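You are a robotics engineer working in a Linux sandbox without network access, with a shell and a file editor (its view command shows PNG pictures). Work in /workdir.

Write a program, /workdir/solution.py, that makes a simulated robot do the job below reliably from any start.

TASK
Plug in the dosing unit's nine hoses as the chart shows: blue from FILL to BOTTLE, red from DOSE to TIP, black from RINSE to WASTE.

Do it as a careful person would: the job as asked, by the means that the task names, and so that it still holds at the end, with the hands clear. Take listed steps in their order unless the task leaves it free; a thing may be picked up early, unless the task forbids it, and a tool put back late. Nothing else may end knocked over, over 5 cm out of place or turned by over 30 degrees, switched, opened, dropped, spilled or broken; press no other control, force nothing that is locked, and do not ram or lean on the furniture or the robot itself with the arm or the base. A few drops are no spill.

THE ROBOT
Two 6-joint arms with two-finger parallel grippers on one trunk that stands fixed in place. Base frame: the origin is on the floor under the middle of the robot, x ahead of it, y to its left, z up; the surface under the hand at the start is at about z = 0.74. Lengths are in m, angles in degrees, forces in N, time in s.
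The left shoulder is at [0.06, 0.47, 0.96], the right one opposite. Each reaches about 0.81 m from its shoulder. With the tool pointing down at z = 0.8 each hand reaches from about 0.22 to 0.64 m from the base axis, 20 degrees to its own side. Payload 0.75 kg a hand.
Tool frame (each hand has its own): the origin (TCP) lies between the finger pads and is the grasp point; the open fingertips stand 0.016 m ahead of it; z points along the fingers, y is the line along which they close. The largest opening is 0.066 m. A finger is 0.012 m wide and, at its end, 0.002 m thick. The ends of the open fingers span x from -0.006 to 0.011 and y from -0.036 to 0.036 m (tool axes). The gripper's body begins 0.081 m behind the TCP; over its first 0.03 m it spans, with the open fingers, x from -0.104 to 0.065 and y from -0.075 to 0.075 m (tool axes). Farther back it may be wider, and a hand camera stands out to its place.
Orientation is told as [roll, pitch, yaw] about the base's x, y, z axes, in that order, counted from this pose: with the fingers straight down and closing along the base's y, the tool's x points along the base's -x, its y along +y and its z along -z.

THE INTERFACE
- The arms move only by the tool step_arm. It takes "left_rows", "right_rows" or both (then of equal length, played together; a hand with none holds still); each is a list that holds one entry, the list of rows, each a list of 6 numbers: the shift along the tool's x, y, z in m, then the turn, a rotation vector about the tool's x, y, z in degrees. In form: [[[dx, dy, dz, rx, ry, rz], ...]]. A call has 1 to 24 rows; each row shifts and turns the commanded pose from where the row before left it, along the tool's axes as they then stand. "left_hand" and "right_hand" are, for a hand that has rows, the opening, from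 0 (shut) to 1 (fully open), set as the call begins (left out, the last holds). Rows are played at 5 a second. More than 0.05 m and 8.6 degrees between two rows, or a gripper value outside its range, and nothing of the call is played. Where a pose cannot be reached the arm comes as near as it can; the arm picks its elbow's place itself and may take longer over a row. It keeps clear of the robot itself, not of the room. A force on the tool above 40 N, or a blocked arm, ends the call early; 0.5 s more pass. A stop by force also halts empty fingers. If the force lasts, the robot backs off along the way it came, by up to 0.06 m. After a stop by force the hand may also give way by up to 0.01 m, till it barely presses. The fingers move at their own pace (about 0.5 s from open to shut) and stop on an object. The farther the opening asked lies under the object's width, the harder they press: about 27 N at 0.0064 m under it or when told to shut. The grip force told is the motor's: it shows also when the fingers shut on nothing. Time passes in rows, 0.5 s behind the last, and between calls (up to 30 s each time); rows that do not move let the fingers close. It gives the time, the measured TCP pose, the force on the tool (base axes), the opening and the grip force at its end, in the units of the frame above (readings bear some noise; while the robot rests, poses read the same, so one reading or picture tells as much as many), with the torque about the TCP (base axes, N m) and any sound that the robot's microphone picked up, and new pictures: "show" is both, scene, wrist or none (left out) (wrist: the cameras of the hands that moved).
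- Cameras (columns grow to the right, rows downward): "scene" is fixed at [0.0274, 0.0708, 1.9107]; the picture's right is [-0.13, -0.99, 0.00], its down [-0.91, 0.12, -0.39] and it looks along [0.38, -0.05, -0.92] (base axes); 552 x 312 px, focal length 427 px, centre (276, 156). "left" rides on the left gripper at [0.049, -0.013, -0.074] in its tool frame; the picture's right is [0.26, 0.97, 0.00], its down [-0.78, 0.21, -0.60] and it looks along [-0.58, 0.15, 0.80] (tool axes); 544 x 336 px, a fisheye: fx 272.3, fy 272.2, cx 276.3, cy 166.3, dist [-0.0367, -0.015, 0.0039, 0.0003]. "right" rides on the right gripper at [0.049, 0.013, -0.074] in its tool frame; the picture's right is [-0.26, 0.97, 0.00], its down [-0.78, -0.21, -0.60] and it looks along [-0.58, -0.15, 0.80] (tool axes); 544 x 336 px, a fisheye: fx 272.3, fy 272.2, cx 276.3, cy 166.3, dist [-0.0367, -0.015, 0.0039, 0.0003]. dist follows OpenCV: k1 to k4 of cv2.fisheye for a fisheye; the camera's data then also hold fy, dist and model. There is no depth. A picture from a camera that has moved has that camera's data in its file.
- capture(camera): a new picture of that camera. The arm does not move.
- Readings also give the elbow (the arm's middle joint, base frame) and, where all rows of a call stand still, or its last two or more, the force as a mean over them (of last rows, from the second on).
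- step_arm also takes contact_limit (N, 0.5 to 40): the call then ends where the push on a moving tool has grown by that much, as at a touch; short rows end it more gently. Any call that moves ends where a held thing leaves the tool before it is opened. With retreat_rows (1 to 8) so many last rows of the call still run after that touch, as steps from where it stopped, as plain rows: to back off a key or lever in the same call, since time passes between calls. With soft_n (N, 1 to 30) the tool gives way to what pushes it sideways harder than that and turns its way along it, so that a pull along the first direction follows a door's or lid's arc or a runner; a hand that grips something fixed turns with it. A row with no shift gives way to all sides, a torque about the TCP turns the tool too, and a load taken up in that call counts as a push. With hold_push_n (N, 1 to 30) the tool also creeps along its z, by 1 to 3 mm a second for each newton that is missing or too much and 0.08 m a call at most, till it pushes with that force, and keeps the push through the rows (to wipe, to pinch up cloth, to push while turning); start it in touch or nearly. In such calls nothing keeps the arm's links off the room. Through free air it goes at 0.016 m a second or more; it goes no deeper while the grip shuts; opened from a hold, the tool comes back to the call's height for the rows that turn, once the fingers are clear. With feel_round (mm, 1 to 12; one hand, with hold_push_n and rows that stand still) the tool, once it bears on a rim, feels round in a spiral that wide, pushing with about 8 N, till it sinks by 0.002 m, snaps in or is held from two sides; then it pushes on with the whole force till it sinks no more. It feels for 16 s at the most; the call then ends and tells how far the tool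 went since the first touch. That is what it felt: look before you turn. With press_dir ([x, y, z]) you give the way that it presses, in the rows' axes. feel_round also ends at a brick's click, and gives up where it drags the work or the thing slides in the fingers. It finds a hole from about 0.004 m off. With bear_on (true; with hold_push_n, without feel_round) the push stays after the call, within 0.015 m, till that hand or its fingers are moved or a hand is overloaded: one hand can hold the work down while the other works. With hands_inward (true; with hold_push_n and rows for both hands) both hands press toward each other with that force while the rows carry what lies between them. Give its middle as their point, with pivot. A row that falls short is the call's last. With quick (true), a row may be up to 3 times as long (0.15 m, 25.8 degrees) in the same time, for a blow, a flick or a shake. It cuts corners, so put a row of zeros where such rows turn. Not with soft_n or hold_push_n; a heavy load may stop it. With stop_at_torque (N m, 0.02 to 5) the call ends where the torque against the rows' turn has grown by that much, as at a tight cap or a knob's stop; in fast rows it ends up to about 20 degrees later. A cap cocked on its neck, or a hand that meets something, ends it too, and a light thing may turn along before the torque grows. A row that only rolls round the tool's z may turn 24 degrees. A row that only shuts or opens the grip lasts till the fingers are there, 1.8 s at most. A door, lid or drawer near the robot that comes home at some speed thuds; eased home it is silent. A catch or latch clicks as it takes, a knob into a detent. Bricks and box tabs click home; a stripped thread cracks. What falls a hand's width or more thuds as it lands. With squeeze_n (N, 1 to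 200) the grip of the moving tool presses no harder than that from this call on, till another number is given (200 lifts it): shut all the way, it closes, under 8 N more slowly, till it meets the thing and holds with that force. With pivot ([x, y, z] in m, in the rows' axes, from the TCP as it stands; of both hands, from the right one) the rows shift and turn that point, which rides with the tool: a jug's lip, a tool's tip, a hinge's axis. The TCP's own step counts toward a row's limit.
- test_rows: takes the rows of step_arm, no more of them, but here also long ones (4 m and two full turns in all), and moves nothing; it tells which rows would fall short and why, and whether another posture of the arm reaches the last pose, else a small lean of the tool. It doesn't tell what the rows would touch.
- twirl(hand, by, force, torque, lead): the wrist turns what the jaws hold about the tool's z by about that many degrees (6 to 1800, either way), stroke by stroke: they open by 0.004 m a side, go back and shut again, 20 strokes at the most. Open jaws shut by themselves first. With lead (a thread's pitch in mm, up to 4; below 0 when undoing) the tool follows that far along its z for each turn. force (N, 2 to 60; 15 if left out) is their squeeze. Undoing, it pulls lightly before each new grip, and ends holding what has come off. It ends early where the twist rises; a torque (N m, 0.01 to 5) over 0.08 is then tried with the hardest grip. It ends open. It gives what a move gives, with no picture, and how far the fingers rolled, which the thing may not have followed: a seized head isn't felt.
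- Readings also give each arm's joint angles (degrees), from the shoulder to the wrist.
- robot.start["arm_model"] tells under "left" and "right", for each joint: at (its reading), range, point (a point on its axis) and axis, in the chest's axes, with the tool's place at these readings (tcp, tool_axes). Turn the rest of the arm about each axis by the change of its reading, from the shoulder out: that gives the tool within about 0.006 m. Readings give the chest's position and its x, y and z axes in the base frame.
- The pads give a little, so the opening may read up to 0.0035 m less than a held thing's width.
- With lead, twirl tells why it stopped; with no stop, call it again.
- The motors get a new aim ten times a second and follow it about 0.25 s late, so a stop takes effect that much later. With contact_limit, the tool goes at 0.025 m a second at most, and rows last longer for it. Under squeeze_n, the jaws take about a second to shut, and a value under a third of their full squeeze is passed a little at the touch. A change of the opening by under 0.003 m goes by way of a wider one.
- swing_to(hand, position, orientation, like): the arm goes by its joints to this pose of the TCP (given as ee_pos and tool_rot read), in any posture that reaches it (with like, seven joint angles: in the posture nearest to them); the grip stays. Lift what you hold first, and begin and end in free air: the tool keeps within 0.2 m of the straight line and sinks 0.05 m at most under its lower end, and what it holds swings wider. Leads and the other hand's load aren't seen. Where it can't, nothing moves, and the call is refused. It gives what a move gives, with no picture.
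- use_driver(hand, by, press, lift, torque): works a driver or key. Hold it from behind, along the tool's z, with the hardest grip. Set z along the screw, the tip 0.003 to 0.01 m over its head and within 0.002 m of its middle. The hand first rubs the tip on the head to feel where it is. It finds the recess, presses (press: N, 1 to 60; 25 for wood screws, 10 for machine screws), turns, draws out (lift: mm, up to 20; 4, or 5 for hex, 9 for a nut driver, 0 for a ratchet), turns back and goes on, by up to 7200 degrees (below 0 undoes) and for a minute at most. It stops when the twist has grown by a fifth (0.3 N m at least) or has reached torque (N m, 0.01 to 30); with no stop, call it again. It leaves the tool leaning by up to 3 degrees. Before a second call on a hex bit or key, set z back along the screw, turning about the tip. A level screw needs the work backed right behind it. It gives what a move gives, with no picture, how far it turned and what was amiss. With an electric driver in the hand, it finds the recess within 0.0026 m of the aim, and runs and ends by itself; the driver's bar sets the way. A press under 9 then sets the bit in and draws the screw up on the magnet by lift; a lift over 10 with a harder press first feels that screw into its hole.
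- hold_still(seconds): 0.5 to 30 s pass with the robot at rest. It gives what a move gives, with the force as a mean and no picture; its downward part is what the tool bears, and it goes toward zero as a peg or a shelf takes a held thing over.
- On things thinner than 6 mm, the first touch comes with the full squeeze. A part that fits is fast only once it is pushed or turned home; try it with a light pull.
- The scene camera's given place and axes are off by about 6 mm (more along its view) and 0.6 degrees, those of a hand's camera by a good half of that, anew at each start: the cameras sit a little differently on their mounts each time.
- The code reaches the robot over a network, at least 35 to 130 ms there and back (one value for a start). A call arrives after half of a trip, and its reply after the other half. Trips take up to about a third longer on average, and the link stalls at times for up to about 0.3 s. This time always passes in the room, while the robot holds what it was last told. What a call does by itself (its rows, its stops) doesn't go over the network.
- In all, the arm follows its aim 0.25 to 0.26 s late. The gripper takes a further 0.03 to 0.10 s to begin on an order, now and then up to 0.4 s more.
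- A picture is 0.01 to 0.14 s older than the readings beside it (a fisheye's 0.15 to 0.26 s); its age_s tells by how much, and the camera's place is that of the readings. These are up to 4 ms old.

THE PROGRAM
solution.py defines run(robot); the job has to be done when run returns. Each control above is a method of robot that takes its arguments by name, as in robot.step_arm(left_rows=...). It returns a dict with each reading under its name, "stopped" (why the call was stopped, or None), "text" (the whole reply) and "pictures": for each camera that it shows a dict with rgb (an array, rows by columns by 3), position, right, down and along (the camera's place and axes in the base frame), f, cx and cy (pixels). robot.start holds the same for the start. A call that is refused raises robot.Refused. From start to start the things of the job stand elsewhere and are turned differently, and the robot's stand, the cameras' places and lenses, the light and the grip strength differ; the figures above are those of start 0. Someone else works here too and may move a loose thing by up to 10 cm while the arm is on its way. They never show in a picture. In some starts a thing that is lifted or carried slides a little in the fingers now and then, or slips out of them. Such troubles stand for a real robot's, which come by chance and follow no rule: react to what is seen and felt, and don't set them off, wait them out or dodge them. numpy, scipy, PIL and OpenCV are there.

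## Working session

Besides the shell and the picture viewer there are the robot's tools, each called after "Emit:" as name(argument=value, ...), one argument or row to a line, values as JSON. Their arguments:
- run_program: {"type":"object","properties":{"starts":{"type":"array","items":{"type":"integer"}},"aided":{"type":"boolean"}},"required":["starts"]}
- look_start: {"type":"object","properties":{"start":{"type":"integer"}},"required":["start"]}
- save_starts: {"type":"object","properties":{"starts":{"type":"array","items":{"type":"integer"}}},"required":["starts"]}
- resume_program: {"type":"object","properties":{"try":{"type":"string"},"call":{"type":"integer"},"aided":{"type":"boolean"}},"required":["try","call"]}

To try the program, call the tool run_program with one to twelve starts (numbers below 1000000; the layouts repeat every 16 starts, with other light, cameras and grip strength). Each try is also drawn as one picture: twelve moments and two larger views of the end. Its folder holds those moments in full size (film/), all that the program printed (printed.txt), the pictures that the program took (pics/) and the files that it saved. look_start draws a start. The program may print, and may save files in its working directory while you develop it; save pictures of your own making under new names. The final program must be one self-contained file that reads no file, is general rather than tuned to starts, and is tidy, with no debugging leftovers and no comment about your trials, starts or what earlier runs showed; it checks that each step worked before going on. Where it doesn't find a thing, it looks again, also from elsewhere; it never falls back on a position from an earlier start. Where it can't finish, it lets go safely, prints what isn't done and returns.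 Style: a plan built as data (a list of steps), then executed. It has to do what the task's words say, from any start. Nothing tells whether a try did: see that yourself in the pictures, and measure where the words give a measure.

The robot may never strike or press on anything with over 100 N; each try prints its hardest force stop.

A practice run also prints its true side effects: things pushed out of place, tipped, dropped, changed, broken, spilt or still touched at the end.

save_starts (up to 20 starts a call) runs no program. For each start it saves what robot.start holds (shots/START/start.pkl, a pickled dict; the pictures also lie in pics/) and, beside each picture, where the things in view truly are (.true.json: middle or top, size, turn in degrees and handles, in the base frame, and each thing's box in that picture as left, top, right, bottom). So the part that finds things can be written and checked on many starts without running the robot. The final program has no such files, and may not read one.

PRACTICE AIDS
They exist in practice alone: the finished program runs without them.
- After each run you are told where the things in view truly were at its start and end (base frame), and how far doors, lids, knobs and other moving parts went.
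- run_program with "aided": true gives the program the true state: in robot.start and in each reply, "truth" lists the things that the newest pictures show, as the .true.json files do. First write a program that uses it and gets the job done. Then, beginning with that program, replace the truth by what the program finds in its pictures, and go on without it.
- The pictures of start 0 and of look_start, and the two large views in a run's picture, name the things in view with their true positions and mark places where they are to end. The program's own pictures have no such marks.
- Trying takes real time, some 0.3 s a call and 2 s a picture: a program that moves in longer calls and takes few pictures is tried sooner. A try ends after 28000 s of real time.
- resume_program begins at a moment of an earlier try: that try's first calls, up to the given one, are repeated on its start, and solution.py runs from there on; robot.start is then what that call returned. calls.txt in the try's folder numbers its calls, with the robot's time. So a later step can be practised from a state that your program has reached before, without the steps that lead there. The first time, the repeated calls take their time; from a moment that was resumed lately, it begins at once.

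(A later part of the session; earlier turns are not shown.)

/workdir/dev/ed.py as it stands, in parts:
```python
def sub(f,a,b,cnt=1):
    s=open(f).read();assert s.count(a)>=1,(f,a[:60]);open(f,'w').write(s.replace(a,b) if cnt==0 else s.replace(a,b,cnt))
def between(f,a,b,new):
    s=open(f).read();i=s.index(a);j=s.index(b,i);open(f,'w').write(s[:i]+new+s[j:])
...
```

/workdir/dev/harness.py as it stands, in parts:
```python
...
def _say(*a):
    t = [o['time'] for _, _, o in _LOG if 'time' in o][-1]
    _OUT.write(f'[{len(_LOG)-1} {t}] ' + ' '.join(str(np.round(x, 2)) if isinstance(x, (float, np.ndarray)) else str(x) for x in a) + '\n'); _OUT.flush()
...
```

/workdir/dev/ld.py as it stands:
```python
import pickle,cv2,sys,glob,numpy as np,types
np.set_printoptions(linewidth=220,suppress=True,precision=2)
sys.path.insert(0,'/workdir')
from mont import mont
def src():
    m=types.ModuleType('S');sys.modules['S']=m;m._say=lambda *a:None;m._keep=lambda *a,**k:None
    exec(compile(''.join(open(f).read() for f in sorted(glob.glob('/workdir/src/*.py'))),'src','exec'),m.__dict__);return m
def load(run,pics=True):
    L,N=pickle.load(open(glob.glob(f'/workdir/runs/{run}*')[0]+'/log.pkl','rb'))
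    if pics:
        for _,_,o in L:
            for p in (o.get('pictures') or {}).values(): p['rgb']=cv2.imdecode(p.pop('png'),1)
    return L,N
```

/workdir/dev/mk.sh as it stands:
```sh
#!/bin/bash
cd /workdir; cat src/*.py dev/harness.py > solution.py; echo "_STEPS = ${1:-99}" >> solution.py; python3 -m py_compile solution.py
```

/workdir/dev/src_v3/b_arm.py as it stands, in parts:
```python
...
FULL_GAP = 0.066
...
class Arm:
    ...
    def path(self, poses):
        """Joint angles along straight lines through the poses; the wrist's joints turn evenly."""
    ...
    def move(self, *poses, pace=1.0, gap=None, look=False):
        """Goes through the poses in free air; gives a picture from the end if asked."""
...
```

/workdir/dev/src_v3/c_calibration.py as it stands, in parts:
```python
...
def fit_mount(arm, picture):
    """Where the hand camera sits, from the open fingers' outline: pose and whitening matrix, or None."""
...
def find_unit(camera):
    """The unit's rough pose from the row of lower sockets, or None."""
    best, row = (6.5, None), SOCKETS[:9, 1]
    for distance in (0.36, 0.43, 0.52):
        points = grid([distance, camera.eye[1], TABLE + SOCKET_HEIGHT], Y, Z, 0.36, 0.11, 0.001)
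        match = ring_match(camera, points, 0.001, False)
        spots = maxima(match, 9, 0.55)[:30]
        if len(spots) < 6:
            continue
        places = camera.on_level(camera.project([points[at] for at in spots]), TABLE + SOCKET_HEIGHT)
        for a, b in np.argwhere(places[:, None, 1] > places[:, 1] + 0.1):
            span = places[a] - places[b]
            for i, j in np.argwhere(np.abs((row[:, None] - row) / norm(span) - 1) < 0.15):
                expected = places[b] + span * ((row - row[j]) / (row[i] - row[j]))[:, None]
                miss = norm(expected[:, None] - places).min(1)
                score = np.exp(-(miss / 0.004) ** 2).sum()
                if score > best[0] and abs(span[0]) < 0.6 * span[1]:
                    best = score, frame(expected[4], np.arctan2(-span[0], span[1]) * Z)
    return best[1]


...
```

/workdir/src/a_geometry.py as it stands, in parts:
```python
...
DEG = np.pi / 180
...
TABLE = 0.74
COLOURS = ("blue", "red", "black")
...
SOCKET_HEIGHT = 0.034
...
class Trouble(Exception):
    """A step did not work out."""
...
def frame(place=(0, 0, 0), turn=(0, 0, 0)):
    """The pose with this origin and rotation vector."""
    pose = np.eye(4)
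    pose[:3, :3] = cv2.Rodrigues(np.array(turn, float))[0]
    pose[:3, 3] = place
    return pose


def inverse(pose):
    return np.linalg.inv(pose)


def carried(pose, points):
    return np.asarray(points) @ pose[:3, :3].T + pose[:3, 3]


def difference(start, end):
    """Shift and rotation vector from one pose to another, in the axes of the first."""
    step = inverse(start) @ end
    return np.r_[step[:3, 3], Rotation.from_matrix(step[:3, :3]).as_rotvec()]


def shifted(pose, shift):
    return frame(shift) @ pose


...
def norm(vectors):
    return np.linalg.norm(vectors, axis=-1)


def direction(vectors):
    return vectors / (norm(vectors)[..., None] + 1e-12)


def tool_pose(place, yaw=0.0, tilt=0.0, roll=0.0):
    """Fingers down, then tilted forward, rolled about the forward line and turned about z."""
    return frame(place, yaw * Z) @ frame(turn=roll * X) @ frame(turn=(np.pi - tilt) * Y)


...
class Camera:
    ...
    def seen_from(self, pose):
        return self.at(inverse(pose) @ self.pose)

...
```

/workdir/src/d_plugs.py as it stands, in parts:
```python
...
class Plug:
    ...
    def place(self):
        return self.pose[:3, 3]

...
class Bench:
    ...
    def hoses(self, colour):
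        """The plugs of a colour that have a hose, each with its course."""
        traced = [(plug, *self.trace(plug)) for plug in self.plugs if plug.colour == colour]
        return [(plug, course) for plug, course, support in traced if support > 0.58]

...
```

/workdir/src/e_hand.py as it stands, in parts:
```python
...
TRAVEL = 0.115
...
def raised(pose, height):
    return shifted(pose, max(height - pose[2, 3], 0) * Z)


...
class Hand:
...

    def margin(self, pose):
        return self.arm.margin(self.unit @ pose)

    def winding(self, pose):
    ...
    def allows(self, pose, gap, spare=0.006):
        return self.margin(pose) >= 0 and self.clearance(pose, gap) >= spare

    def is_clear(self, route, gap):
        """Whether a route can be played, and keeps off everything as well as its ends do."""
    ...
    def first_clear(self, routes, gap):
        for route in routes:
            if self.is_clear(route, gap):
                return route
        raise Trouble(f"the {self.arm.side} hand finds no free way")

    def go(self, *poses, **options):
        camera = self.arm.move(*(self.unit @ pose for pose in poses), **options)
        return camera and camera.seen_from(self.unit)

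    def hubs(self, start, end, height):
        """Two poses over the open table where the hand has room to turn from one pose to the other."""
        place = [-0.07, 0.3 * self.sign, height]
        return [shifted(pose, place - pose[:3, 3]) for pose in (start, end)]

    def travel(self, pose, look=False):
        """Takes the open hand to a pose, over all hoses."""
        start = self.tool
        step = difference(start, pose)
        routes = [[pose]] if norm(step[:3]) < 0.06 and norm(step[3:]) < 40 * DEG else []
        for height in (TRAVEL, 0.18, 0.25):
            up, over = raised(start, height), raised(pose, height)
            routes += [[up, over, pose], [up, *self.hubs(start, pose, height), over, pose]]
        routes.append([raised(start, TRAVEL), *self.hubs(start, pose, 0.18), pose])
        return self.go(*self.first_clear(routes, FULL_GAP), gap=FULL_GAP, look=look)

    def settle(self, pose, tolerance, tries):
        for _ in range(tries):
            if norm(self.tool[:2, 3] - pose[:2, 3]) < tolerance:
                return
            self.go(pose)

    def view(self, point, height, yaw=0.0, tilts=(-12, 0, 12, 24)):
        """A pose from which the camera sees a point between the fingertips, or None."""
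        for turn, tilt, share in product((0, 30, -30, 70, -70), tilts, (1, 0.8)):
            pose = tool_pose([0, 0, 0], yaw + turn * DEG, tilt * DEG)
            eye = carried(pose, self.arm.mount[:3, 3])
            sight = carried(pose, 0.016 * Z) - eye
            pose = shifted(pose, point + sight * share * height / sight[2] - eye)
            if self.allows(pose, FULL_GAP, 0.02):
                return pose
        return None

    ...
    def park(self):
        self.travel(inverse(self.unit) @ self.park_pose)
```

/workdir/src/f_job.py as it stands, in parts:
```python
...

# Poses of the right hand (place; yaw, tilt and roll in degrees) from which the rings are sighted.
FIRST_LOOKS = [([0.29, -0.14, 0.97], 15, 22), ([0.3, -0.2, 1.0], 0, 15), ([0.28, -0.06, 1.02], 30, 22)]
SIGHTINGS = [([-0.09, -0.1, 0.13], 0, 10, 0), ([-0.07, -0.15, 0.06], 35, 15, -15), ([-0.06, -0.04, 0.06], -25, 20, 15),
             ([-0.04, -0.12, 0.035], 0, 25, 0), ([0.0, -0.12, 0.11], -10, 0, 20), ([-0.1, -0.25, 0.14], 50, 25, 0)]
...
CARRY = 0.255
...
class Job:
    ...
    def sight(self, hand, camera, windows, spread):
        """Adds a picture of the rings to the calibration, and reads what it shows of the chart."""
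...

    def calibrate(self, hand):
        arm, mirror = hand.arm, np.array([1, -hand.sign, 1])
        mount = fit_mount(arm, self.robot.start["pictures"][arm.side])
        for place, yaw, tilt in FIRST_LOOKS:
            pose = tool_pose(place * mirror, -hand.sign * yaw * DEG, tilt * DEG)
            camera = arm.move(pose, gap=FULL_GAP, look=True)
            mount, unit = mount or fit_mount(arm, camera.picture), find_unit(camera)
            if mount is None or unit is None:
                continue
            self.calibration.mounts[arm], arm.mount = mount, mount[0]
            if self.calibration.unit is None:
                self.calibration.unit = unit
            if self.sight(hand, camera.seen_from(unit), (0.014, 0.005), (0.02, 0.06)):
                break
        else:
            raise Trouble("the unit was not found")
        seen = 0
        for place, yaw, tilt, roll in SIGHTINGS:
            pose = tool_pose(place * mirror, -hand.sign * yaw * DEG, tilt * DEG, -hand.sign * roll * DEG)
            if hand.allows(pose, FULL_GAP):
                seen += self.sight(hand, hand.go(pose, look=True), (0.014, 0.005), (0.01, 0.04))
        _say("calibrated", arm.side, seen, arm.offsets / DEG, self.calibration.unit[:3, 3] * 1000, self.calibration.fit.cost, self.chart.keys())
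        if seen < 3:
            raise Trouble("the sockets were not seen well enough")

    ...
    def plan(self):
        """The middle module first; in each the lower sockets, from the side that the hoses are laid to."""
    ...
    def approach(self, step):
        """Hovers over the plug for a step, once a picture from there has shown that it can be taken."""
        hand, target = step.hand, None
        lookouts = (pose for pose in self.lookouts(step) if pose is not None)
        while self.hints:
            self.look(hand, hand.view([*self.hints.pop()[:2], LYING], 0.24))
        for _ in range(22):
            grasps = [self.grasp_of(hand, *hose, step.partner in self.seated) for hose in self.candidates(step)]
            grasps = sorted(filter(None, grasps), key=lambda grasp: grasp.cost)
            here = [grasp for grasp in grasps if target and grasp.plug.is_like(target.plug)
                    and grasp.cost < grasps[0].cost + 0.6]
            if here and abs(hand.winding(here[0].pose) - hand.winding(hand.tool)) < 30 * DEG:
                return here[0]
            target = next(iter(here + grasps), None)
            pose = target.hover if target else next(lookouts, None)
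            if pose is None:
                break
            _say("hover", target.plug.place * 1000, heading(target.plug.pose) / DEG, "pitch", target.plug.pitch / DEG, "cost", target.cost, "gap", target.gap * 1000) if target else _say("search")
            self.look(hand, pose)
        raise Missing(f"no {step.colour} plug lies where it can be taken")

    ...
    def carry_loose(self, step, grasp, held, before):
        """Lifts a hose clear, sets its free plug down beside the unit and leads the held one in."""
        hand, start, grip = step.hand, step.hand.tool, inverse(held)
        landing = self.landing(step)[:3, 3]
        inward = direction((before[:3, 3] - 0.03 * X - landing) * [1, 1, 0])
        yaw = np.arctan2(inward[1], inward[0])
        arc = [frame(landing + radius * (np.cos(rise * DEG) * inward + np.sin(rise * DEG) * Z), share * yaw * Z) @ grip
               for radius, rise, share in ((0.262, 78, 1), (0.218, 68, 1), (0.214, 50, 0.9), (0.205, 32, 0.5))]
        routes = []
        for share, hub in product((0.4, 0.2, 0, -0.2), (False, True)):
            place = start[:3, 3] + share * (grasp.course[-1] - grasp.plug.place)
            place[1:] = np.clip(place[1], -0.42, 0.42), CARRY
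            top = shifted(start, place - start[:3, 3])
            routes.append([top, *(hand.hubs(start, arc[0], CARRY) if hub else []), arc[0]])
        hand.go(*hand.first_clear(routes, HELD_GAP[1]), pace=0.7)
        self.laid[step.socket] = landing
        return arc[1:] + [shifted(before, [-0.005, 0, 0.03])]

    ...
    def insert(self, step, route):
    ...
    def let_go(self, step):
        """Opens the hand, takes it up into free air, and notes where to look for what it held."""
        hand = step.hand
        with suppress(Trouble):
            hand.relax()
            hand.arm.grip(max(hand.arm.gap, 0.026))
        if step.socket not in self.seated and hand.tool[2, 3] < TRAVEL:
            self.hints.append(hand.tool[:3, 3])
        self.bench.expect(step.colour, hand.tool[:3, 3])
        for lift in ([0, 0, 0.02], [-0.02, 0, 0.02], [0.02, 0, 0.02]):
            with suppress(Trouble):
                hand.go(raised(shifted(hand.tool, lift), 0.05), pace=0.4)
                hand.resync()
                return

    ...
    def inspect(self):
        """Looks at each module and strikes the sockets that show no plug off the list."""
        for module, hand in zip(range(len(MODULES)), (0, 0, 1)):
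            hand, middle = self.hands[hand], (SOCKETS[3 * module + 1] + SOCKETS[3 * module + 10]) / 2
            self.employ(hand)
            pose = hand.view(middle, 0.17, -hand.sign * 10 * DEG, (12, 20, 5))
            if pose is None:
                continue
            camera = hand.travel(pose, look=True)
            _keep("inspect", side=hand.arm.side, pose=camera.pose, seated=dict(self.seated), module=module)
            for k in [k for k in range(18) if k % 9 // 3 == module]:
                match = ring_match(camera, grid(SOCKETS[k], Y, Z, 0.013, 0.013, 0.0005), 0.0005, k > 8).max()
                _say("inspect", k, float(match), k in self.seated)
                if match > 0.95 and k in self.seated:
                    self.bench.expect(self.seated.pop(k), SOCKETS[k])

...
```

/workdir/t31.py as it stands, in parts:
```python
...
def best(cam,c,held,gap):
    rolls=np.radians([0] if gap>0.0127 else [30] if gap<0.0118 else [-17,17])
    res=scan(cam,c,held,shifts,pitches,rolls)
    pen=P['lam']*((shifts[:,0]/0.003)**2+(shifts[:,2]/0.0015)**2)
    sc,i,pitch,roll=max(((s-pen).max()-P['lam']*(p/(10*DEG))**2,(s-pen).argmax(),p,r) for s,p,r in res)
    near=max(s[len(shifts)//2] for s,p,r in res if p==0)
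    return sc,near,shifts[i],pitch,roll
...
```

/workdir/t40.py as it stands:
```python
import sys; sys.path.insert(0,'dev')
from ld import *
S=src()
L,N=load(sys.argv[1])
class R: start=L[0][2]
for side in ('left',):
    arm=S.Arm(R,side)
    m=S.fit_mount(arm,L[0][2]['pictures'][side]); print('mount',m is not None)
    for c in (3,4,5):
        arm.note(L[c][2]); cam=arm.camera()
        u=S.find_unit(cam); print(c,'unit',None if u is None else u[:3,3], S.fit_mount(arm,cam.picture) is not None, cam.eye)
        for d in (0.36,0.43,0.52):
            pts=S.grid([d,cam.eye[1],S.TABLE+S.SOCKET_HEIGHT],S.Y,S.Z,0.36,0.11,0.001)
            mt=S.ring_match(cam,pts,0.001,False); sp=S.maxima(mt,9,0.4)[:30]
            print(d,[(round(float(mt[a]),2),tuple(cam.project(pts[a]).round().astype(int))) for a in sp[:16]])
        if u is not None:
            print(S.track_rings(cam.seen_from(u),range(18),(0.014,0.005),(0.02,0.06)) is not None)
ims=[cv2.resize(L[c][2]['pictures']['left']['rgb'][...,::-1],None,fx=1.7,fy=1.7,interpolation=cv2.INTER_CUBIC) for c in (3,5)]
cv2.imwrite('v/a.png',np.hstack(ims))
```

```bash
cd /workdir && cp -r src dev/src_v4 && cat dev/ed.py && cat > e1.py <<'E'
import sys; sys.path.insert(0,'dev')
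from ed import *
sub(F,'''# Poses of the right hand (place; yaw, tilt and roll in degrees) from which the rings are sighted.
FIRST_LOOKS = [([0.29, -0.14, 0.97], 15, 22), ([0.3, -0.2, 1.0], 0, 15), ([0.28, -0.06, 1.02], 30, 22)]
''','''# Where on the table the unit is searched for.
GUESSES = [(0.45, 0.0), (0.45, -0.11), (0.45, 0.11), (0.53, 0.0)]
# Poses of the right hand before the unit (place; yaw, tilt and roll in degrees) to sight the rings from.
FIRST_LOOKS = [([-0.16, -0.04, 0.2], 15, 30, 0), ([-0.17, -0.1, 0.22], 28, 24, 0)]
''')
between(F,'''    def calibrate(self, hand):''','''        _say("calibrated"''','''    def find(self, hand):
        """Looks from one place after another till the rings are in sight."""
        arm, known = hand.arm, self.calibration.unit
        guesses = [known] * (known is not None) + [frame([x, y, TABLE + SOCKET_HEIGHT]) for x, y in GUESSES]
        mount = fit_mount(arm, self.robot.start["pictures"][arm.side])
        for pose in filter(arm.reaches, [guess @ hand.mirrored(*look) for guess in guesses for look in FIRST_LOOKS]):
            camera = arm.move(pose, gap=FULL_GAP, look=True)
            mount, unit = mount or fit_mount(arm, camera.picture), find_unit(camera)
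            _say("first look", mount is not None, None if unit is None else unit[:3, 3] * 1000)
            if mount is None or unit is None:
                continue
            self.calibration.mounts[arm], arm.mount = mount, mount[0]
            self.calibration.unit = unit if known is None else known
            if self.sight(hand, camera.seen_from(unit), (0.014, 0.005), (0.02, 0.06)):
                return
        raise Trouble("the unit was not found")

    def calibrate(self, hand):
        self.find(hand)
        arm, seen = hand.arm, 0
        for pose in (hand.mirrored(*look) for look in SIGHTINGS):
            if hand.allows(pose, FULL_GAP):
                seen += self.sight(hand, hand.go(pose, look=True), (0.014, 0.005), (0.01, 0.04))
''')
sub(E,'''    def margin(self, pose):
        return self.arm.margin(self.unit @ pose)
''','''    def mirrored(self, place, yaw, tilt, roll):
        """This hand's counterpart to a pose of the right one; angles in degrees."""
        return tool_pose(np.multiply(place, [1, -self.sign, 1]), -self.sign * yaw * DEG, tilt * DEG, -self.sign * roll * DEG)

    def margin(self, pose):
        return self.arm.margin(self.unit @ pose)

    def above(self, pose, height):
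        """A pose raised to a height, and drawn toward the shoulder as far as the arm's reach demands."""
        inward = direction((carried(inverse(self.unit), self.arm.shoulder) - pose[:3, 3]) * [1, 1, 0])
        options = [shifted(raised(pose, height), step * inward) for step in np.arange(0, 0.07, 0.015)]
        return max(options, key=lambda option: min(self.margin(option), DEG))
''')
between(E,'''    def travel(self, pose, look=False):''','''    def settle(''','''    def routes_to(self, pose):
        """Ways for the open hand to a pose, over all hoses."""
        start = self.tool
        step = difference(start, pose)
        if norm(step[:3]) < 0.06 and norm(step[3:]) < 40 * DEG:
            yield [pose]
        for height in (TRAVEL, 0.18, 0.25):
            up, over = self.above(start, height), self.above(pose, height)
            yield [up, over, pose]
            yield [up, *self.hubs(start, pose, height), over, pose]
        yield [self.above(start, TRAVEL), *self.hubs(start, pose, 0.18), pose]

    def gets_to(self, pose):
        return any(self.is_clear(route, FULL_GAP) for route in self.routes_to(pose))

    def travel(self, pose, look=False):
        return self.go(*self.first_clear(self.routes_to(pose), FULL_GAP), gap=FULL_GAP, look=look)

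''')
sub(E,'''            if self.allows(pose, FULL_GAP, 0.02):
                return pose''','''            if self.margin(pose) > 3 * DEG and self.allows(pose, FULL_GAP, 0.02) and self.gets_to(pose):
                return pose''')
sub(E,'''        self.travel(inverse(self.unit) @ self.park_pose)''','''        if self.calibration.unit is None:
            self.arm.move(self.park_pose)
        else:
            self.travel(inverse(self.unit) @ self.park_pose)''')
sub(F,'''            grasps = sorted(filter(None, grasps), key=lambda grasp: grasp.cost)
''','''            grasps = sorted((grasp for grasp in grasps if grasp and hand.gets_to(grasp.hover)), key=lambda grasp: grasp.cost)
''')
sub(F,'''            top = shifted(start, place - start[:3, 3])
''','''            top = hand.above(shifted(start, place - start[:3, 3]), CARRY)
''')
sub(F,'''                hand.go(raised(shifted(hand.tool, lift), 0.05), pace=0.4)''','''                hand.go(hand.above(shifted(hand.tool, lift), 0.05), pace=0.4)''')
sub(C,'''                miss = norm(expected[:, None] - places).min(1)
                score = np.exp(-(miss / 0.004) ** 2).sum()
                if score > best[0] and abs(span[0]) < 0.6 * span[1]:
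''','''                hits = np.exp(-(norm(expected[:, None] - places) / 0.004) ** 2)
                score = (hits * [match[at] for at in spots]).max(1).sum()
                if score > best[0] and hits.max(1).sum() > 6.5 and abs(span[0]) < 0.6 * span[1]:
''')
sub(C,'best, row = (6.5, None)','best, row = (0.0, None)')
E
python3 e1.py && python3 dev/names.py; dev/mk.sh 0; tail -12 src/f_job.py
```

```text
def sub(f,a,b,cnt=1):
    s=open(f).read();assert s.count(a)>=1,(f,a[:60]);open(f,'w').write(s.replace(a,b) if cnt==0 else s.replace(a,b,cnt))
def between(f,a,b,new):
    s=open(f).read();i=s.index(a);j=s.index(b,i);open(f,'w').write(s[:i]+new+s[j:])
A,B,C,D,E,F=('/workdir/src/'+n+'.py' for n in 'a_geometry b_arm c_calibration d_plugs e_hand f_job'.split())
undefined {} {}
unused []
    job, steps = Job(robot), []
    try:
        job.prepare()
        steps = job.plan()[:_STEPS]
        job.execute(steps)
    except Trouble as trouble:
        _say("GAVE UP", trouble)
        print(f"Stopped: {trouble}")
    with suppress(Trouble):
        job.employ(None)
    left = [str(step) for step in steps if step.socket not in job.seated]
    print("Not done: " + (", ".join(left) or "all hoses") if left or not steps else "All nine hoses are plugged in.")
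```

```bash
cd /workdir && cat > e1.py <<'E'
import sys; sys.path.insert(0,'dev')
from ed import *
sub(F,'''        steps = job.plan()[:_STEPS]
''','''        steps = job.plan()[:_STEPS]
        _say("plan", [(s.socket, s.colour, s.hand.arm.side[0]) for s in job.plan()], [(p.colour, round(p.place[1], 2)) for c in COLOURS for p, _ in job.bench.hoses(c)])
''')
E
python3 e1.py; dev/mk.sh 0
```

```text
(no output)
```

Emit:
run_program(
  starts=[8,9,11,12,13,14,15,17],
)

```text
start 8: the program ran to its end; ended at 109 s after 31 calls; force stops 0; side effects: none; picture: runs/018_start8/film.png
truly, at the start (base frame, m): blue hose middle [0.486, 0.143, 0.743]; blue hose plug middle [0.371, 0.107, 0.746], turned -177.0 degrees; blue hose plug middle [0.601, 0.178, 0.746], turned -144.0 degrees; blue hose middle [0.467, -0.274, 0.743]; blue hose plug middle [0.351, -0.244, 0.746], turned 151.0 degrees; blue hose plug middle [0.584, -0.305, 0.746], turned -176.0 degrees; blue hose middle [0.496, 0.334, 0.743]; blue hose plug middle [0.376, 0.344, 0.746], turned 161.0 degrees; blue hose plug middle [0.615, 0.324, 0.746], turned -166.0 degrees; red hose middle [0.49, -0.406, 0.745]; red hose plug middle [0.381, -0.359, 0.747], turned 149.0 degrees; red hose plug middle [0.608, -0.423, 0.746], turned 108.0 degrees; red hose middle [0.423, 0.278, 0.743]; red hose plug middle [0.303, 0.275, 0.746], turned 175.0 degrees; red hose plug middle [0.543, 0.282, 0.746], turned -168.0 degrees; red hose middle [0.496, -0.342, 0.743]
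truly, at the end (base frame, m): blue hose middle [0.486, 0.143, 0.743]; blue hose plug middle [0.371, 0.107, 0.746], turned -177.0 degrees; blue hose plug middle [0.601, 0.178, 0.746], turned -144.0 degrees; blue hose middle [0.467, -0.274, 0.743]; blue hose plug middle [0.351, -0.244, 0.746], turned 151.0 degrees; blue hose plug middle [0.584, -0.305, 0.746], turned -176.0 degrees; blue hose middle [0.496, 0.334, 0.743]; blue hose plug middle [0.376, 0.344, 0.746], turned 161.0 degrees; blue hose plug middle [0.615, 0.324, 0.746], turned -166.0 degrees; red hose middle [0.49, -0.406, 0.745]; red hose plug middle [0.381, -0.359, 0.747], turned 149.0 degrees; red hose plug middle [0.608, -0.423, 0.746], turned 108.0 degrees; red hose middle [0.423, 0.278, 0.743]; red hose plug middle [0.303, 0.275, 0.746], turned 175.0 degrees; red hose plug middle [0.543, 0.282, 0.746], turned -168.0 degrees; red hose middle [0.496, -0.342, 0.743]
Not done: all hoses

start 9: the program ran to its end; ended at 107 s after 31 calls; force stops 0; side effects: none; picture: runs/018_start9/film.png
truly, at the start (base frame, m): blue hose middle [0.43, 0.101, 0.743]; blue hose plug middle [0.311, 0.081, 0.746], turned 175.0 degrees; blue hose plug middle [0.548, 0.121, 0.746], turned -151.0 degrees; blue hose middle [0.389, -0.411, 0.743]; blue hose plug middle [0.268, -0.417, 0.746], turned 168.0 degrees; blue hose plug middle [0.509, -0.405, 0.746], turned -158.0 degrees; blue hose middle [0.411, 0.28, 0.743]; blue hose plug middle [0.293, 0.307, 0.746], turned 152.0 degrees; blue hose plug middle [0.528, 0.253, 0.746], turned -174.0 degrees; red hose middle [0.406, -0.529, 0.743]; red hose plug middle [0.286, -0.531, 0.746], turned -179.0 degrees; red hose plug middle [0.526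, -0.526, 0.746], turned -178.0 degrees; red hose middle [0.511, 0.102, 0.743]; red hose plug middle [0.393, 0.078, 0.746], turned -175.0 degrees; red hose plug middle [0.629, 0.125, 0.746], turned -158.0 degrees; red hose middle [0.405, -0.334, 0.743]
truly, at the end (base frame, m): blue hose middle [0.43, 0.101, 0.743]; blue hose plug middle [0.311, 0.081, 0.746], turned 175.0 degrees; blue hose plug middle [0.548, 0.121, 0.746], turned -151.0 degrees; blue hose middle [0.389, -0.411, 0.743]; blue hose plug middle [0.268, -0.417, 0.746], turned 168.0 degrees; blue hose plug middle [0.509, -0.405, 0.746], turned -158.0 degrees; blue hose middle [0.411, 0.28, 0.743]; blue hose plug middle [0.293, 0.307, 0.746], turned 152.0 degrees; blue hose plug middle [0.528, 0.253, 0.746], turned -174.0 degrees; red hose middle [0.406, -0.529, 0.743]; red hose plug middle [0.286, -0.531, 0.746], turned -179.0 degrees; red hose plug middle [0.526, -0.526, 0.746], turned -178.0 degrees; red hose middle [0.511, 0.102, 0.743]; red hose plug middle [0.393, 0.078, 0.746], turned -175.0 degrees; red hose plug middle [0.629, 0.125, 0.746], turned -158.0 degrees; red hose middle [0.405, -0.334, 0.743]
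Not done: all hoses

start 11: the program ran to its end; ended at 110 s after 31 calls; force stops 0; side effects: none; picture: runs/018_start11/film.png
truly, at the start (base frame, m): blue hose middle [0.465, 0.13, 0.743]; blue hose plug middle [0.353, 0.085, 0.746], turned -173.0 degrees; blue hose plug middle [0.576, 0.175, 0.746], turned -139.0 degrees; blue hose middle [0.383, -0.326, 0.745]; blue hose plug middle [0.264, -0.34, 0.746], turned -127.0 degrees; blue hose plug middle [0.496, -0.29, 0.747], turned -154.0 degrees; blue hose middle [0.502, 0.344, 0.743]; blue hose plug middle [0.382, 0.335, 0.746], turned 169.0 degrees; blue hose plug middle [0.622, 0.351, 0.746], turned -157.0 degrees; red hose middle [0.461, -0.486, 0.744]; red hose plug middle [0.341, -0.487, 0.747], turned -179.0 degrees; red hose plug middle [0.581, -0.485, 0.746], turned 72.0 degrees; red hose middle [0.351, 0.273, 0.743]; red hose plug middle [0.231, 0.287, 0.746], turned 167.0 degrees; red hose plug middle [0.47, 0.26, 0.746], turned -176.0 degrees; red hose middle [0.477, -0.308, 0.743]
truly, at the end (base frame, m): blue hose middle [0.465, 0.13, 0.743]; blue hose plug middle [0.353, 0.085, 0.746], turned -173.0 degrees; blue hose plug middle [0.576, 0.175, 0.746], turned -139.0 degrees; blue hose middle [0.383, -0.326, 0.745]; blue hose plug middle [0.264, -0.34, 0.746], turned -127.0 degrees; blue hose plug middle [0.496, -0.29, 0.747], turned -154.0 degrees; blue hose middle [0.502, 0.344, 0.743]; blue hose plug middle [0.382, 0.335, 0.746], turned 169.0 degrees; blue hose plug middle [0.622, 0.351, 0.746], turned -157.0 degrees; red hose middle [0.461, -0.486, 0.744]; red hose plug middle [0.341, -0.487, 0.747], turned -179.0 degrees; red hose plug middle [0.581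, -0.485, 0.746], turned 72.0 degrees; red hose middle [0.351, 0.273, 0.743]; red hose plug middle [0.231, 0.287, 0.746], turned 167.0 degrees; red hose plug middle [0.47, 0.26, 0.746], turned -176.0 degrees; red hose middle [0.477, -0.308, 0.743]
Not done: all hoses

start 12: the program ran to its end; ended at 115 s after 33 calls; force stops 0; side effects: none; picture: runs/018_start12/film.png
truly, at the start (base frame, m): blue hose middle [0.51, 0.188, 0.744]; blue hose plug middle [0.399, 0.141, 0.747], turned -156.0 degrees; blue hose plug middle [0.623, 0.231, 0.746], turned -71.0 degrees; blue hose middle [0.47, -0.384, 0.743]; blue hose plug middle [0.351, -0.367, 0.746], turned 157.0 degrees; blue hose plug middle [0.589, -0.402, 0.746], turned -169.0 degrees; blue hose middle [0.494, 0.275, 0.743]; blue hose plug middle [0.374, 0.271, 0.746], turned 145.0 degrees; blue hose plug middle [0.614, 0.279, 0.746], turned -153.0 degrees; red hose middle [0.381, -0.509, 0.743]; red hose plug middle [0.261, -0.513, 0.746], turned 176.0 degrees; red hose plug middle [0.501, -0.505, 0.746], turned -167.0 degrees; red hose middle [0.426, 0.264, 0.744]; red hose plug middle [0.306, 0.252, 0.746], turned -90.0 degrees; red hose plug middle [0.546, 0.275, 0.75], turned 87.0 degrees; red hose middle [0.415, -0.264, 0.743]
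truly, at the end (base frame, m): blue hose middle [0.51, 0.188, 0.744]; blue hose plug middle [0.399, 0.141, 0.747], turned -156.0 degrees; blue hose plug middle [0.623, 0.231, 0.746], turned -71.0 degrees; blue hose middle [0.47, -0.384, 0.743]; blue hose plug middle [0.351, -0.367, 0.746], turned 157.0 degrees; blue hose plug middle [0.589, -0.402, 0.746], turned -169.0 degrees; blue hose middle [0.494, 0.275, 0.743]; blue hose plug middle [0.374, 0.271, 0.746], turned 145.0 degrees; blue hose plug middle [0.614, 0.279, 0.746], turned -153.0 degrees; red hose middle [0.381, -0.509, 0.743]; red hose plug middle [0.261, -0.513, 0.746], turned 176.0 degrees; red hose plug middle [0.501, -0.505, 0.746], turned -167.0 degrees; red hose middle [0.426, 0.264, 0.744]; red hose plug middle [0.306, 0.252, 0.746], turned -90.0 degrees; red hose plug middle [0.546, 0.275, 0.75], turned 87.0 degrees; red hose middle [0.415, -0.264, 0.743]
Not done: all hoses

start 13: the program ran to its end; ended at 108 s after 31 calls; force stops 0; side effects: none; picture: runs/018_start13/film.png
truly, at the start (base frame, m): blue hose middle [0.353, 0.16, 0.743]; blue hose plug middle [0.234, 0.172, 0.746], turned 160.0 degrees; blue hose plug middle [0.473, 0.148, 0.746], turned -166.0 degrees; blue hose middle [0.482, -0.306, 0.743]; blue hose plug middle [0.367, -0.271, 0.746], turned 149.0 degrees; blue hose plug middle [0.597, -0.342, 0.746], turned -178.0 degrees; blue hose middle [0.411, 0.337, 0.743]; blue hose plug middle [0.294, 0.365, 0.746], turned 152.0 degrees; blue hose plug middle [0.527, 0.308, 0.746], turned -175.0 degrees; red hose middle [0.448, -0.535, 0.743]; red hose plug middle [0.34, -0.482, 0.746], turned 147.0 degrees; red hose plug middle [0.555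, -0.589, 0.746], turned 165.0 degrees; red hose middle [0.385, 0.292, 0.743]; red hose plug middle [0.267, 0.317, 0.746], turned 162.0 degrees; red hose plug middle [0.503, 0.268, 0.746], turned 179.0 degrees; red hose middle [0.41, -0.32, 0.743]
truly, at the end (base frame, m): blue hose middle [0.353, 0.16, 0.743]; blue hose plug middle [0.234, 0.172, 0.746], turned 160.0 degrees; blue hose plug middle [0.473, 0.148, 0.746], turned -166.0 degrees; blue hose middle [0.482, -0.306, 0.743]; blue hose plug middle [0.367, -0.271, 0.746], turned 149.0 degrees; blue hose plug middle [0.597, -0.342, 0.746], turned -178.0 degrees; blue hose middle [0.411, 0.337, 0.743]; blue hose plug middle [0.294, 0.365, 0.746], turned 152.0 degrees; blue hose plug middle [0.527, 0.308, 0.746], turned -175.0 degrees; red hose middle [0.448, -0.535, 0.743]; red hose plug middle [0.34, -0.482, 0.746], turned 147.0 degrees; red hose plug middle [0.555, -0.589, 0.746], turned 165.0 degrees; red hose middle [0.385, 0.292, 0.743]; red hose plug middle [0.267, 0.317, 0.746], turned 162.0 degrees; red hose plug middle [0.503, 0.268, 0.746], turned 179.0 degrees; red hose middle [0.41, -0.32, 0.743]
Not done: all hoses

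start 14: the program ran to its end; ended at 106 s after 31 calls; force stops 0; side effects: none; picture: runs/018_start14/film.png
truly, at the start (base frame, m): blue hose middle [0.539, 0.157, 0.743]; blue hose plug middle [0.419, 0.144, 0.746], turned 151.0 degrees; blue hose plug middle [0.659, 0.163, 0.746], turned -129.0 degrees; blue hose middle [0.506, -0.424, 0.743]; blue hose plug middle [0.394, -0.38, 0.746], turned 130.0 degrees; blue hose plug middle [0.617, -0.469, 0.746], turned 163.0 degrees; blue hose middle [0.481, 0.349, 0.743]; blue hose plug middle [0.361, 0.348, 0.746], turned 166.0 degrees; blue hose plug middle [0.601, 0.35, 0.746], turned -160.0 degrees; red hose middle [0.515, -0.541, 0.743]; red hose plug middle [0.396, -0.526, 0.746], turned 167.0 degrees; red hose plug middle [0.634, -0.556, 0.746], turned -176.0 degrees; red hose middle [0.461, 0.236, 0.743]; red hose plug middle [0.341, 0.238, 0.746], turned 173.0 degrees; red hose plug middle [0.582, 0.234, 0.746], turned -170.0 degrees; red hose middle [0.393, -0.263, 0.743]
truly, at the end (base frame, m): blue hose middle [0.539, 0.157, 0.743]; blue hose plug middle [0.419, 0.144, 0.746], turned 151.0 degrees; blue hose plug middle [0.659, 0.163, 0.746], turned -129.0 degrees; blue hose middle [0.506, -0.424, 0.743]; blue hose plug middle [0.394, -0.38, 0.746], turned 130.0 degrees; blue hose plug middle [0.617, -0.469, 0.746], turned 163.0 degrees; blue hose middle [0.481, 0.349, 0.743]; blue hose plug middle [0.361, 0.348, 0.746], turned 166.0 degrees; blue hose plug middle [0.601, 0.35, 0.746], turned -160.0 degrees; red hose middle [0.515, -0.541, 0.743]; red hose plug middle [0.396, -0.526, 0.746], turned 167.0 degrees; red hose plug middle [0.634, -0.556, 0.746], turned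 -176.0 degrees; red hose middle [0.461, 0.236, 0.743]; red hose plug middle [0.341, 0.238, 0.746], turned 173.0 degrees; red hose plug middle [0.582, 0.234, 0.746], turned -170.0 degrees; red hose middle [0.393, -0.263, 0.743]
Not done: all hoses

start 15: the program ran to its end; ended at 109 s after 31 calls; force stops 0; side effects: none; picture: runs/018_start15/film.png
truly, at the start (base frame, m): blue hose middle [0.435, 0.127, 0.745]; blue hose plug middle [0.315, 0.126, 0.746], turned 85.0 degrees; blue hose plug middle [0.555, 0.115, 0.747], turned 170.0 degrees; blue hose middle [0.509, -0.316, 0.743]; blue hose plug middle [0.41, -0.249, 0.746], turned -142.0 degrees; blue hose plug middle [0.613, -0.377, 0.746], turned 151.0 degrees; blue hose middle [0.368, 0.305, 0.743]; blue hose plug middle [0.247, 0.305, 0.746], turned 165.0 degrees; blue hose plug middle [0.488, 0.304, 0.746], turned -161.0 degrees; red hose middle [0.526, -0.53, 0.743]; red hose plug middle [0.417, -0.58, 0.746], turned -142.0 degrees; red hose plug middle [0.634, -0.478, 0.746], turned -123.0 degrees; red hose middle [0.51, 0.138, 0.743]; red hose plug middle [0.396, 0.102, 0.746], turned -100.0 degrees; red hose plug middle [0.619, 0.187, 0.746], turned -144.0 degrees; red hose middle [0.417, -0.294, 0.744]
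truly, at the end (base frame, m): blue hose middle [0.435, 0.127, 0.745]; blue hose plug middle [0.315, 0.126, 0.746], turned 85.0 degrees; blue hose plug middle [0.555, 0.115, 0.747], turned 170.0 degrees; blue hose middle [0.509, -0.316, 0.743]; blue hose plug middle [0.41, -0.249, 0.746], turned -142.0 degrees; blue hose plug middle [0.613, -0.377, 0.746], turned 151.0 degrees; blue hose middle [0.368, 0.305, 0.743]; blue hose plug middle [0.247, 0.305, 0.746], turned 165.0 degrees; blue hose plug middle [0.488, 0.304, 0.746], turned -161.0 degrees; red hose middle [0.526, -0.53, 0.743]; red hose plug middle [0.417, -0.58, 0.746], turned -142.0 degrees; red hose plug middle [0.634, -0.478, 0.746], turned -123.0 degrees; red hose middle [0.51, 0.138, 0.743]; red hose plug middle [0.396, 0.102, 0.746], turned -100.0 degrees; red hose plug middle [0.619, 0.187, 0.746], turned -144.0 degrees; red hose middle [0.417, -0.294, 0.744]
Not done: all hoses

start 17: the program ran to its end; ended at 109 s after 31 calls; force stops 0; side effects: none; picture: runs/018_start17/film.png
truly, at the start (base frame, m): blue hose middle [0.352, 0.137, 0.743]; blue hose plug middle [0.233, 0.118, 0.746], turned 174.0 degrees; blue hose plug middle [0.471, 0.155, 0.746], turned -152.0 degrees; blue hose middle [0.495, -0.36, 0.743]; blue hose plug middle [0.378, -0.335, 0.746], turned 153.0 degrees; blue hose plug middle [0.613, -0.386, 0.746], turned -173.0 degrees; blue hose middle [0.49, 0.366, 0.743]; blue hose plug middle [0.371, 0.35, 0.746], turned 173.0 degrees; blue hose plug middle [0.609, 0.382, 0.746], turned -153.0 degrees; red hose middle [0.437, -0.487, 0.743]; red hose plug middle [0.317, -0.489, 0.746], turned 174.0 degrees; red hose plug middle [0.557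, -0.485, 0.746], turned -168.0 degrees; red hose middle [0.367, 0.28, 0.743]; red hose plug middle [0.247, 0.288, 0.746], turned 170.0 degrees; red hose plug middle [0.487, 0.273, 0.746], turned -173.0 degrees; red hose middle [0.405, -0.303, 0.743]
truly, at the end (base frame, m): blue hose middle [0.352, 0.137, 0.743]; blue hose plug middle [0.233, 0.118, 0.746], turned 174.0 degrees; blue hose plug middle [0.471, 0.155, 0.746], turned -152.0 degrees; blue hose middle [0.495, -0.36, 0.743]; blue hose plug middle [0.378, -0.335, 0.746], turned 153.0 degrees; blue hose plug middle [0.613, -0.386, 0.746], turned -173.0 degrees; blue hose middle [0.49, 0.366, 0.743]; blue hose plug middle [0.371, 0.35, 0.746], turned 173.0 degrees; blue hose plug middle [0.609, 0.382, 0.746], turned -153.0 degrees; red hose middle [0.437, -0.487, 0.743]; red hose plug middle [0.317, -0.489, 0.746], turned 174.0 degrees; red hose plug middle [0.557, -0.485, 0.746], turned -168.0 degrees; red hose middle [0.367, 0.28, 0.743]; red hose plug middle [0.247, 0.288, 0.746], turned 170.0 degrees; red hose plug middle [0.487, 0.273, 0.746], turned -173.0 degrees; red hose middle [0.405, -0.303, 0.743]
Not done: all hoses
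```

```bash
cd /workdir; for r in runs/018_start*; do echo $r; grep -E "first look|calibrated|GAVE" $r/dbg.txt | cut -c1-130; grep plan $r/dbg.txt | sed "s/np.float64//g; s/'//g" | python3 -c "
import sys,re
s=sys.stdin.read(); a,b=s.split('] [')
print('  mid',re.findall(r'\((\d+), (\w+), (\w)\)',a)[:6]); 
from collections import Counter
print('  ',dict(Counter((c,'L' if float(y)>0 else 'R') for c,y in re.findall(r'\((\w+), \(?(-?[\d.]+)',b))))"; grep inspect $r/dbg.txt | awk '{printf "%s ", $5} END {print ""}'; done
```

```text
runs/018_start11
[3 8.1] first look True [426.59 -66.73 774.  ]
[9 28.4] calibrated left 6 [ 0.    0.03 -0.01  0.39 -0.53 -2.56] [428.43 -73.71 774.82] 9.19 dict_keys([0, 1, 2])
[15 50.0] first look True [416.   -80.75 774.  ]
[21 70.5] calibrated right 6 [ 0.55  0.39 -0.34 -1.43 -0.42  0.14] [426.89 -74.91 774.98] 12.71 dict_keys([0, 1, 2])
  mid [('3', 'blue', 'l'), ('12', 'blue', 'l'), ('5', 'red', 'r'), ('4', 'black', 'r'), ('13', 'red', 'r'), ('14', 'black', 'r')]
   {('blue', 'R'): 2, ('blue', 'L'): 4, ('red', 'R'): 4, ('red', 'L'): 2, ('black', 'R'): 4, ('black', 'L'): 2}
0.91 0.92 0.92 0.93 0.93 0.92 0.93 0.94 0.91 0.91 0.92 0.92 0.97 0.96 0.96 0.96 0.95 0.96 
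runs/018_start12
[3 7.7] first look True None
[4 10.2] first look True None
[5 13.3] first look True [398.74 -85.21 774.  ]
[11 33.2] calibrated left 6 [-0.    0.56 -0.12  4.9   1.32  3.4 ] [433.73 -64.34 774.27] 18.74 dict_keys([1, 2])
[17 54.6] first look True [410.46 -90.07 774.  ]
[23 75.9] calibrated right 6 [ 1.32  0.69 -0.51 -2.28 -0.78 -3.8 ] [424.95 -71.4  774.11] 33.48 dict_keys([1, 2, 0])
  mid [('3', 'blue', 'l'), ('12', 'blue', 'l'), ('5', 'red', 'r'), ('4', 'black', 'r'), ('13', 'red', 'r'), ('14', 'black', 'r')]
   {('blue', 'R'): 2, ('blue', 'L'): 4, ('red', 'R'): 4, ('red', 'L'): 1, ('black', 'R'): 4, ('black', 'L'): 3}
0.93 0.94 0.93 0.96 0.95 0.96 0.94 0.94 0.94 0.96 0.96 0.95 0.96 0.96 0.95 0.95 0.95 0.96 
runs/018_start13
[3 7.7] first look True [423.75 -80.8  774.  ]
[9 27.4] calibrated left 6 [ 0.    0.1  -0.03 -0.91  0.56 -2.2 ] [420.24 -78.23 775.03] 4.72 dict_keys([0, 1, 2])
[15 48.7] first look True [418.65 -94.55 774.  ]
[21 69.4] calibrated right 6 [ 1.05  0.15 -0.03 -1.64 -2.13  2.77] [428.69 -72.55 774.75] 12.78 dict_keys([0, 1, 2])
  mid [('3', 'blue', 'l'), ('12', 'blue', 'l'), ('5', 'red', 'r'), ('4', 'black', 'r'), ('13', 'red', 'r'), ('14', 'black', 'r')]
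   {('blue', 'R'): 2, ('blue', 'L'): 4, ('red', 'R'): 3, ('red', 'L'): 2, ('black', 'R'): 5, ('black', 'L'): 2}
0.96 0.95 0.94 0.95 0.95 0.94 0.95 0.96 0.97 0.95 0.92 0.95 0.92 0.92 0.92 0.93 0.92 0.92 
runs/018_start14
[3 6.9] first look True [417.85 -63.24 774.  ]
[9 26.5] calibrated left 6 [ 0.   -0.04  0.23  1.98 -0.88  0.51] [432.86 -69.97 774.96] 5.66 dict_keys([0, 1, 2])
[15 47.6] first look True [419.21 -66.95 774.  ]
[21 68.0] calibrated right 6 [-0.17  0.32 -0.35 -0.21  1.11  1.8 ] [424.14 -76.37 774.88] 13.42 dict_keys([0, 1, 2])
  mid [('3', 'blue', 'l'), ('12', 'blue', 'l'), ('5', 'red', 'r'), ('4', 'black', 'r'), ('13', 'red', 'r'), ('14', 'black', 'r')]
   {('blue', 'R'): 2, ('blue', 'L'): 4, ('red', 'R'): 4, ('red', 'L'): 2, ('black', 'R'): 3, ('black', 'L'): 2}
0.94 0.95 0.95 0.95 0.96 0.95 0.95 0.95 0.96 0.95 0.95 0.94 0.96 0.95 0.95 0.95 0.95 0.95 
runs/018_start15
[3 7.7] first look True [417.2  -76.95 774.  ]
[9 27.4] calibrated left 6 [0.   0.19 0.   2.69 0.78 1.03] [429.83 -67.59 774.87] 2.88 dict_keys([0, 1, 2])
[15 49.0] first look True [429.87 -68.4  774.  ]
[21 69.7] calibrated right 6 [-0.09  0.41 -0.33  0.4   0.79  4.73] [422.74 -73.22 774.29] 14.0 dict_keys([0, 1, 2])
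  mid [('3', 'blue', 'l'), ('12', 'blue', 'l'), ('5', 'red', 'r'), ('4', 'black', 'r'), ('13', 'red', 'r'), ('14', 'black', 'r')]
   {('blue', 'R'): 2, ('blue', 'L'): 4, ('red', 'R'): 4, ('red', 'L'): 2, ('black', 'R'): 5, ('black', 'L'): 3}
0.95 0.95 0.94 0.95 0.93 0.94 0.96 0.96 0.96 0.91 0.92 0.92 0.96 0.96 0.95 0.95 0.94 0.96 
runs/018_start17
[3 7.8] first look True [421.08 -63.37 774.  ]
[9 27.6] calibrated left 6 [ 0.    0.1   0.    0.5  -0.95  0.86] [429.71 -74.62 774.85] 4.33 dict_keys([0, 1, 2])
[15 49.2] first look True [429.95 -52.84 774.  ]
[21 70.3] calibrated right 6 [-1.38 -0.18  0.38  1.88  2.    0.65] [421.06 -79.66 774.78] 15.76 dict_keys([0, 1, 2])
  mid [('3', 'blue', 'l'), ('12', 'blue', 'l'), ('5', 'red', 'r'), ('4', 'black', 'r'), ('13', 'red', 'r'), ('14', 'black', 'r')]
   {('blue', 'R'): 2, ('blue', 'L'): 4, ('red', 'R'): 4, ('red', 'L'): 2, ('black', 'R'): 4, ('black', 'L'): 2}
0.92 0.92 0.92 0.94 0.94 0.94 0.94 0.93 0.93 0.94 0.94 0.93 0.95 0.96 0.95 0.95 0.94 0.95 
runs/018_start8
[3 7.7] first look True [427.66 -68.23 774.  ]
[9 27.5] calibrated left 6 [ 0.   -0.12  0.13 -1.98 -1.52 -1.38] [424.   -81.39 774.71] 10.6 dict_keys([0, 1, 2])
[15 49.1] first look True [397.67 -79.25 774.  ]
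[21 70.1] calibrated right 6 [ 1.16  0.82 -0.97 -4.75  1.43  0.49] [426.16 -79.85 775.16] 25.74 dict_keys([0, 1, 2])
  mid [('3', 'blue', 'l'), ('12', 'blue', 'l'), ('5', 'red', 'r'), ('4', 'black', 'r'), ('13', 'red', 'r'), ('14', 'black', 'r')]
   {('blue', 'R'): 2, ('blue', 'L'): 4, ('red', 'R'): 4, ('red', 'L'): 2, ('black', 'R'): 4, ('black', 'L'): 2}
0.91 0.91 0.91 0.93 0.93 0.92 0.91 0.92 0.92 0.92 0.92 0.93 0.91 0.91 0.92 0.92 0.95 0.92 
runs/018_start9
[3 6.8] first look True [ 421.75 -114.07  774.  ]
[9 26.6] calibrated left 6 [ 0.    0.25 -0.08  2.99 -0.77  0.95] [ 437.37 -117.01  775.3 ] 4.05 dict_keys([0, 1, 2])
[15 47.5] first look True [ 456.41 -125.99  774.  ]
[21 68.3] calibrated right 6 [-1.4   0.09 -0.33  4.55 -0.76 -2.32] [ 428.68 -122.2   774.61] 14.73 dict_keys([0, 1, 2])
  mid [('3', 'blue', 'l'), ('12', 'blue', 'l'), ('5', 'red', 'r'), ('4', 'black', 'r'), ('13', 'red', 'r'), ('14', 'black', 'r')]
   {('blue', 'R'): 2, ('blue', 'L'): 4, ('red', 'R'): 4, ('red', 'L'): 2, ('black', 'R'): 5, ('black', 'L'): 2}
0.95 0.95 0.95 0.96 0.96 0.95 0.96 0.96 0.94 0.94 0.95 0.95 0.95 0.94 0.95 0.96 0.95 0.95 
```

```bash
cd /workdir && sed -i 's/if match > 0.95 and k in self.seated/if match > 0.8 and k in self.seated/' src/f_job.py && python3 t40.py 018_start12 | sed 's/np.int64//g' | cut -c1-330
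```

```text
mount True
3 unit None True [0.21 0.05 1.01]
0.36 [(0.74, ((323), (39))), (0.74, ((293), (39))), (0.72, ((264), (41))), (0.67, ((225), (44))), (0.66, ((198), (49))), (0.65, ((175), (53))), (0.65, ((145), (59))), (0.65, ((125), (64))), (0.63, ((322), (62))), (0.62, ((109), (68))), (0.5, ((262), (23))), (0.5, ((397), (81))), (0.49, ((320), (20))), (0.48, ((230), (27))), (0.4
0.43 [(0.91, ((145), (59))), (0.9, ((199), (49))), (0.88, ((225), (45))), (0.87, ((175), (53))), (0.87, ((264), (41))), (0.87, ((126), (64))), (0.86, ((294), (39))), (0.85, ((109), (69))), (0.84, ((323), (39))), (0.78, ((305), (62))), (0.74, ((285), (62))), (0.71, ((321), (62))), (0.69, ((113), (86))), (0.69, ((171), (75))), (0.
0.52 [(0.79, ((305), (62))), (0.77, ((285), (62))), (0.75, ((188), (60))), (0.74, ((263), (63))), (0.74, ((222), (68))), (0.72, ((123), (85))), (0.71, ((233), (66))), (0.68, ((171), (75))), (0.68, ((274), (63))), (0.68, ((204), (57))), (0.66, ((321), (62))), (0.66, ((205), (69))), (0.65, ((169), (63))), (0.65, ((399), (106))), (
4 unit None True [0.21 0.12 1.04]
0.36 [(0.74, ((292), (55))), (0.73, ((266), (61))), (0.71, ((242), (68))), (0.67, ((210), (78))), (0.62, ((292), (76))), (0.55, ((424), (74))), (0.54, ((348), (36))), (0.52, ((245), (88))), (0.51, ((212), (61))), (0.51, ((349), (22))), (0.5, ((244), (51))), (0.49, ((276), (42))), (0.49, ((288), (39))), (0.49, ((251), (87))), (0.
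0.43 [(0.88, ((266), (61))), (0.88, ((242), (68))), (0.87, ((211), (78))), (0.85, ((292), (55))), (0.83, ((191), (85))), (0.73, ((279), (79))), (0.67, ((293), (76))), (0.67, ((219), (95))), (0.66, ((398), (107))), (0.63, ((244), (88))), (0.57, ((338), (69))), (0.57, ((423), (99))), (0.57, ((425), (74))), (0.56, ((212), (61))), (
0.52 [(0.75, ((278), (79))), (0.74, ((293), (76))), (0.7, ((205), (99))), (0.69, ((219), (95))), (0.66, ((301), (76))), (0.66, ((252), (86))), (0.66, ((260), (83))), (0.63, ((424), (99))), (0.62, ((243), (88))), (0.62, ((397), (107))), (0.61, ((450), (154))), (0.6, ((381), (71))), (0.59, ((280), (119))), (0.58, ((306), (115))), 
5 unit [ 0.4  -0.09  0.77] True [ 0.21 -0.06  1.01]
0.36 [(0.82, ((419), (48))), (0.79, ((393), (44))), (0.77, ((366), (42))), (0.74, ((326), (41))), (0.72, ((267), (42))), (0.71, ((296), (41))), (0.68, ((227), (45))), (0.67, ((202), (49))), (0.66, ((178), (53))), (0.59, ((419), (70))), (0.56, ((264), (67))), (0.54, ((421), (31))), (0.54, ((360), (65))), (0.5, ((286), (23))), (0.
0.43 [(0.9, ((178), (53))), (0.89, ((267), (42))), (0.88, ((227), (46))), (0.86, ((296), (42))), (0.85, ((325), (41))), (0.84, ((202), (49))), (0.82, ((393), (45))), (0.81, ((366), (42))), (0.8, ((419), (47))), (0.73, ((360), (65))), (0.71, ((264), (66))), (0.7, ((337), (51))), (0.68, ((377), (65))), (0.68, ((418), (69))), (0.67
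0.52 [(0.77, ((169), (75))), (0.76, ((182), (61))), (0.72, ((167), (64))), (0.71, ((264), (66))), (0.7, ((183), (73))), (0.69, ((205), (71))), (0.69, ((306), (64))), (0.68, ((235), (67))), (0.67, ((226), (68))), (0.67, ((197), (71))), (0.67, ((328), (64))), (0.66, ((197), (59))), (0.64, ((417), (109))), (0.64, ((336), (64))), (0
True
```

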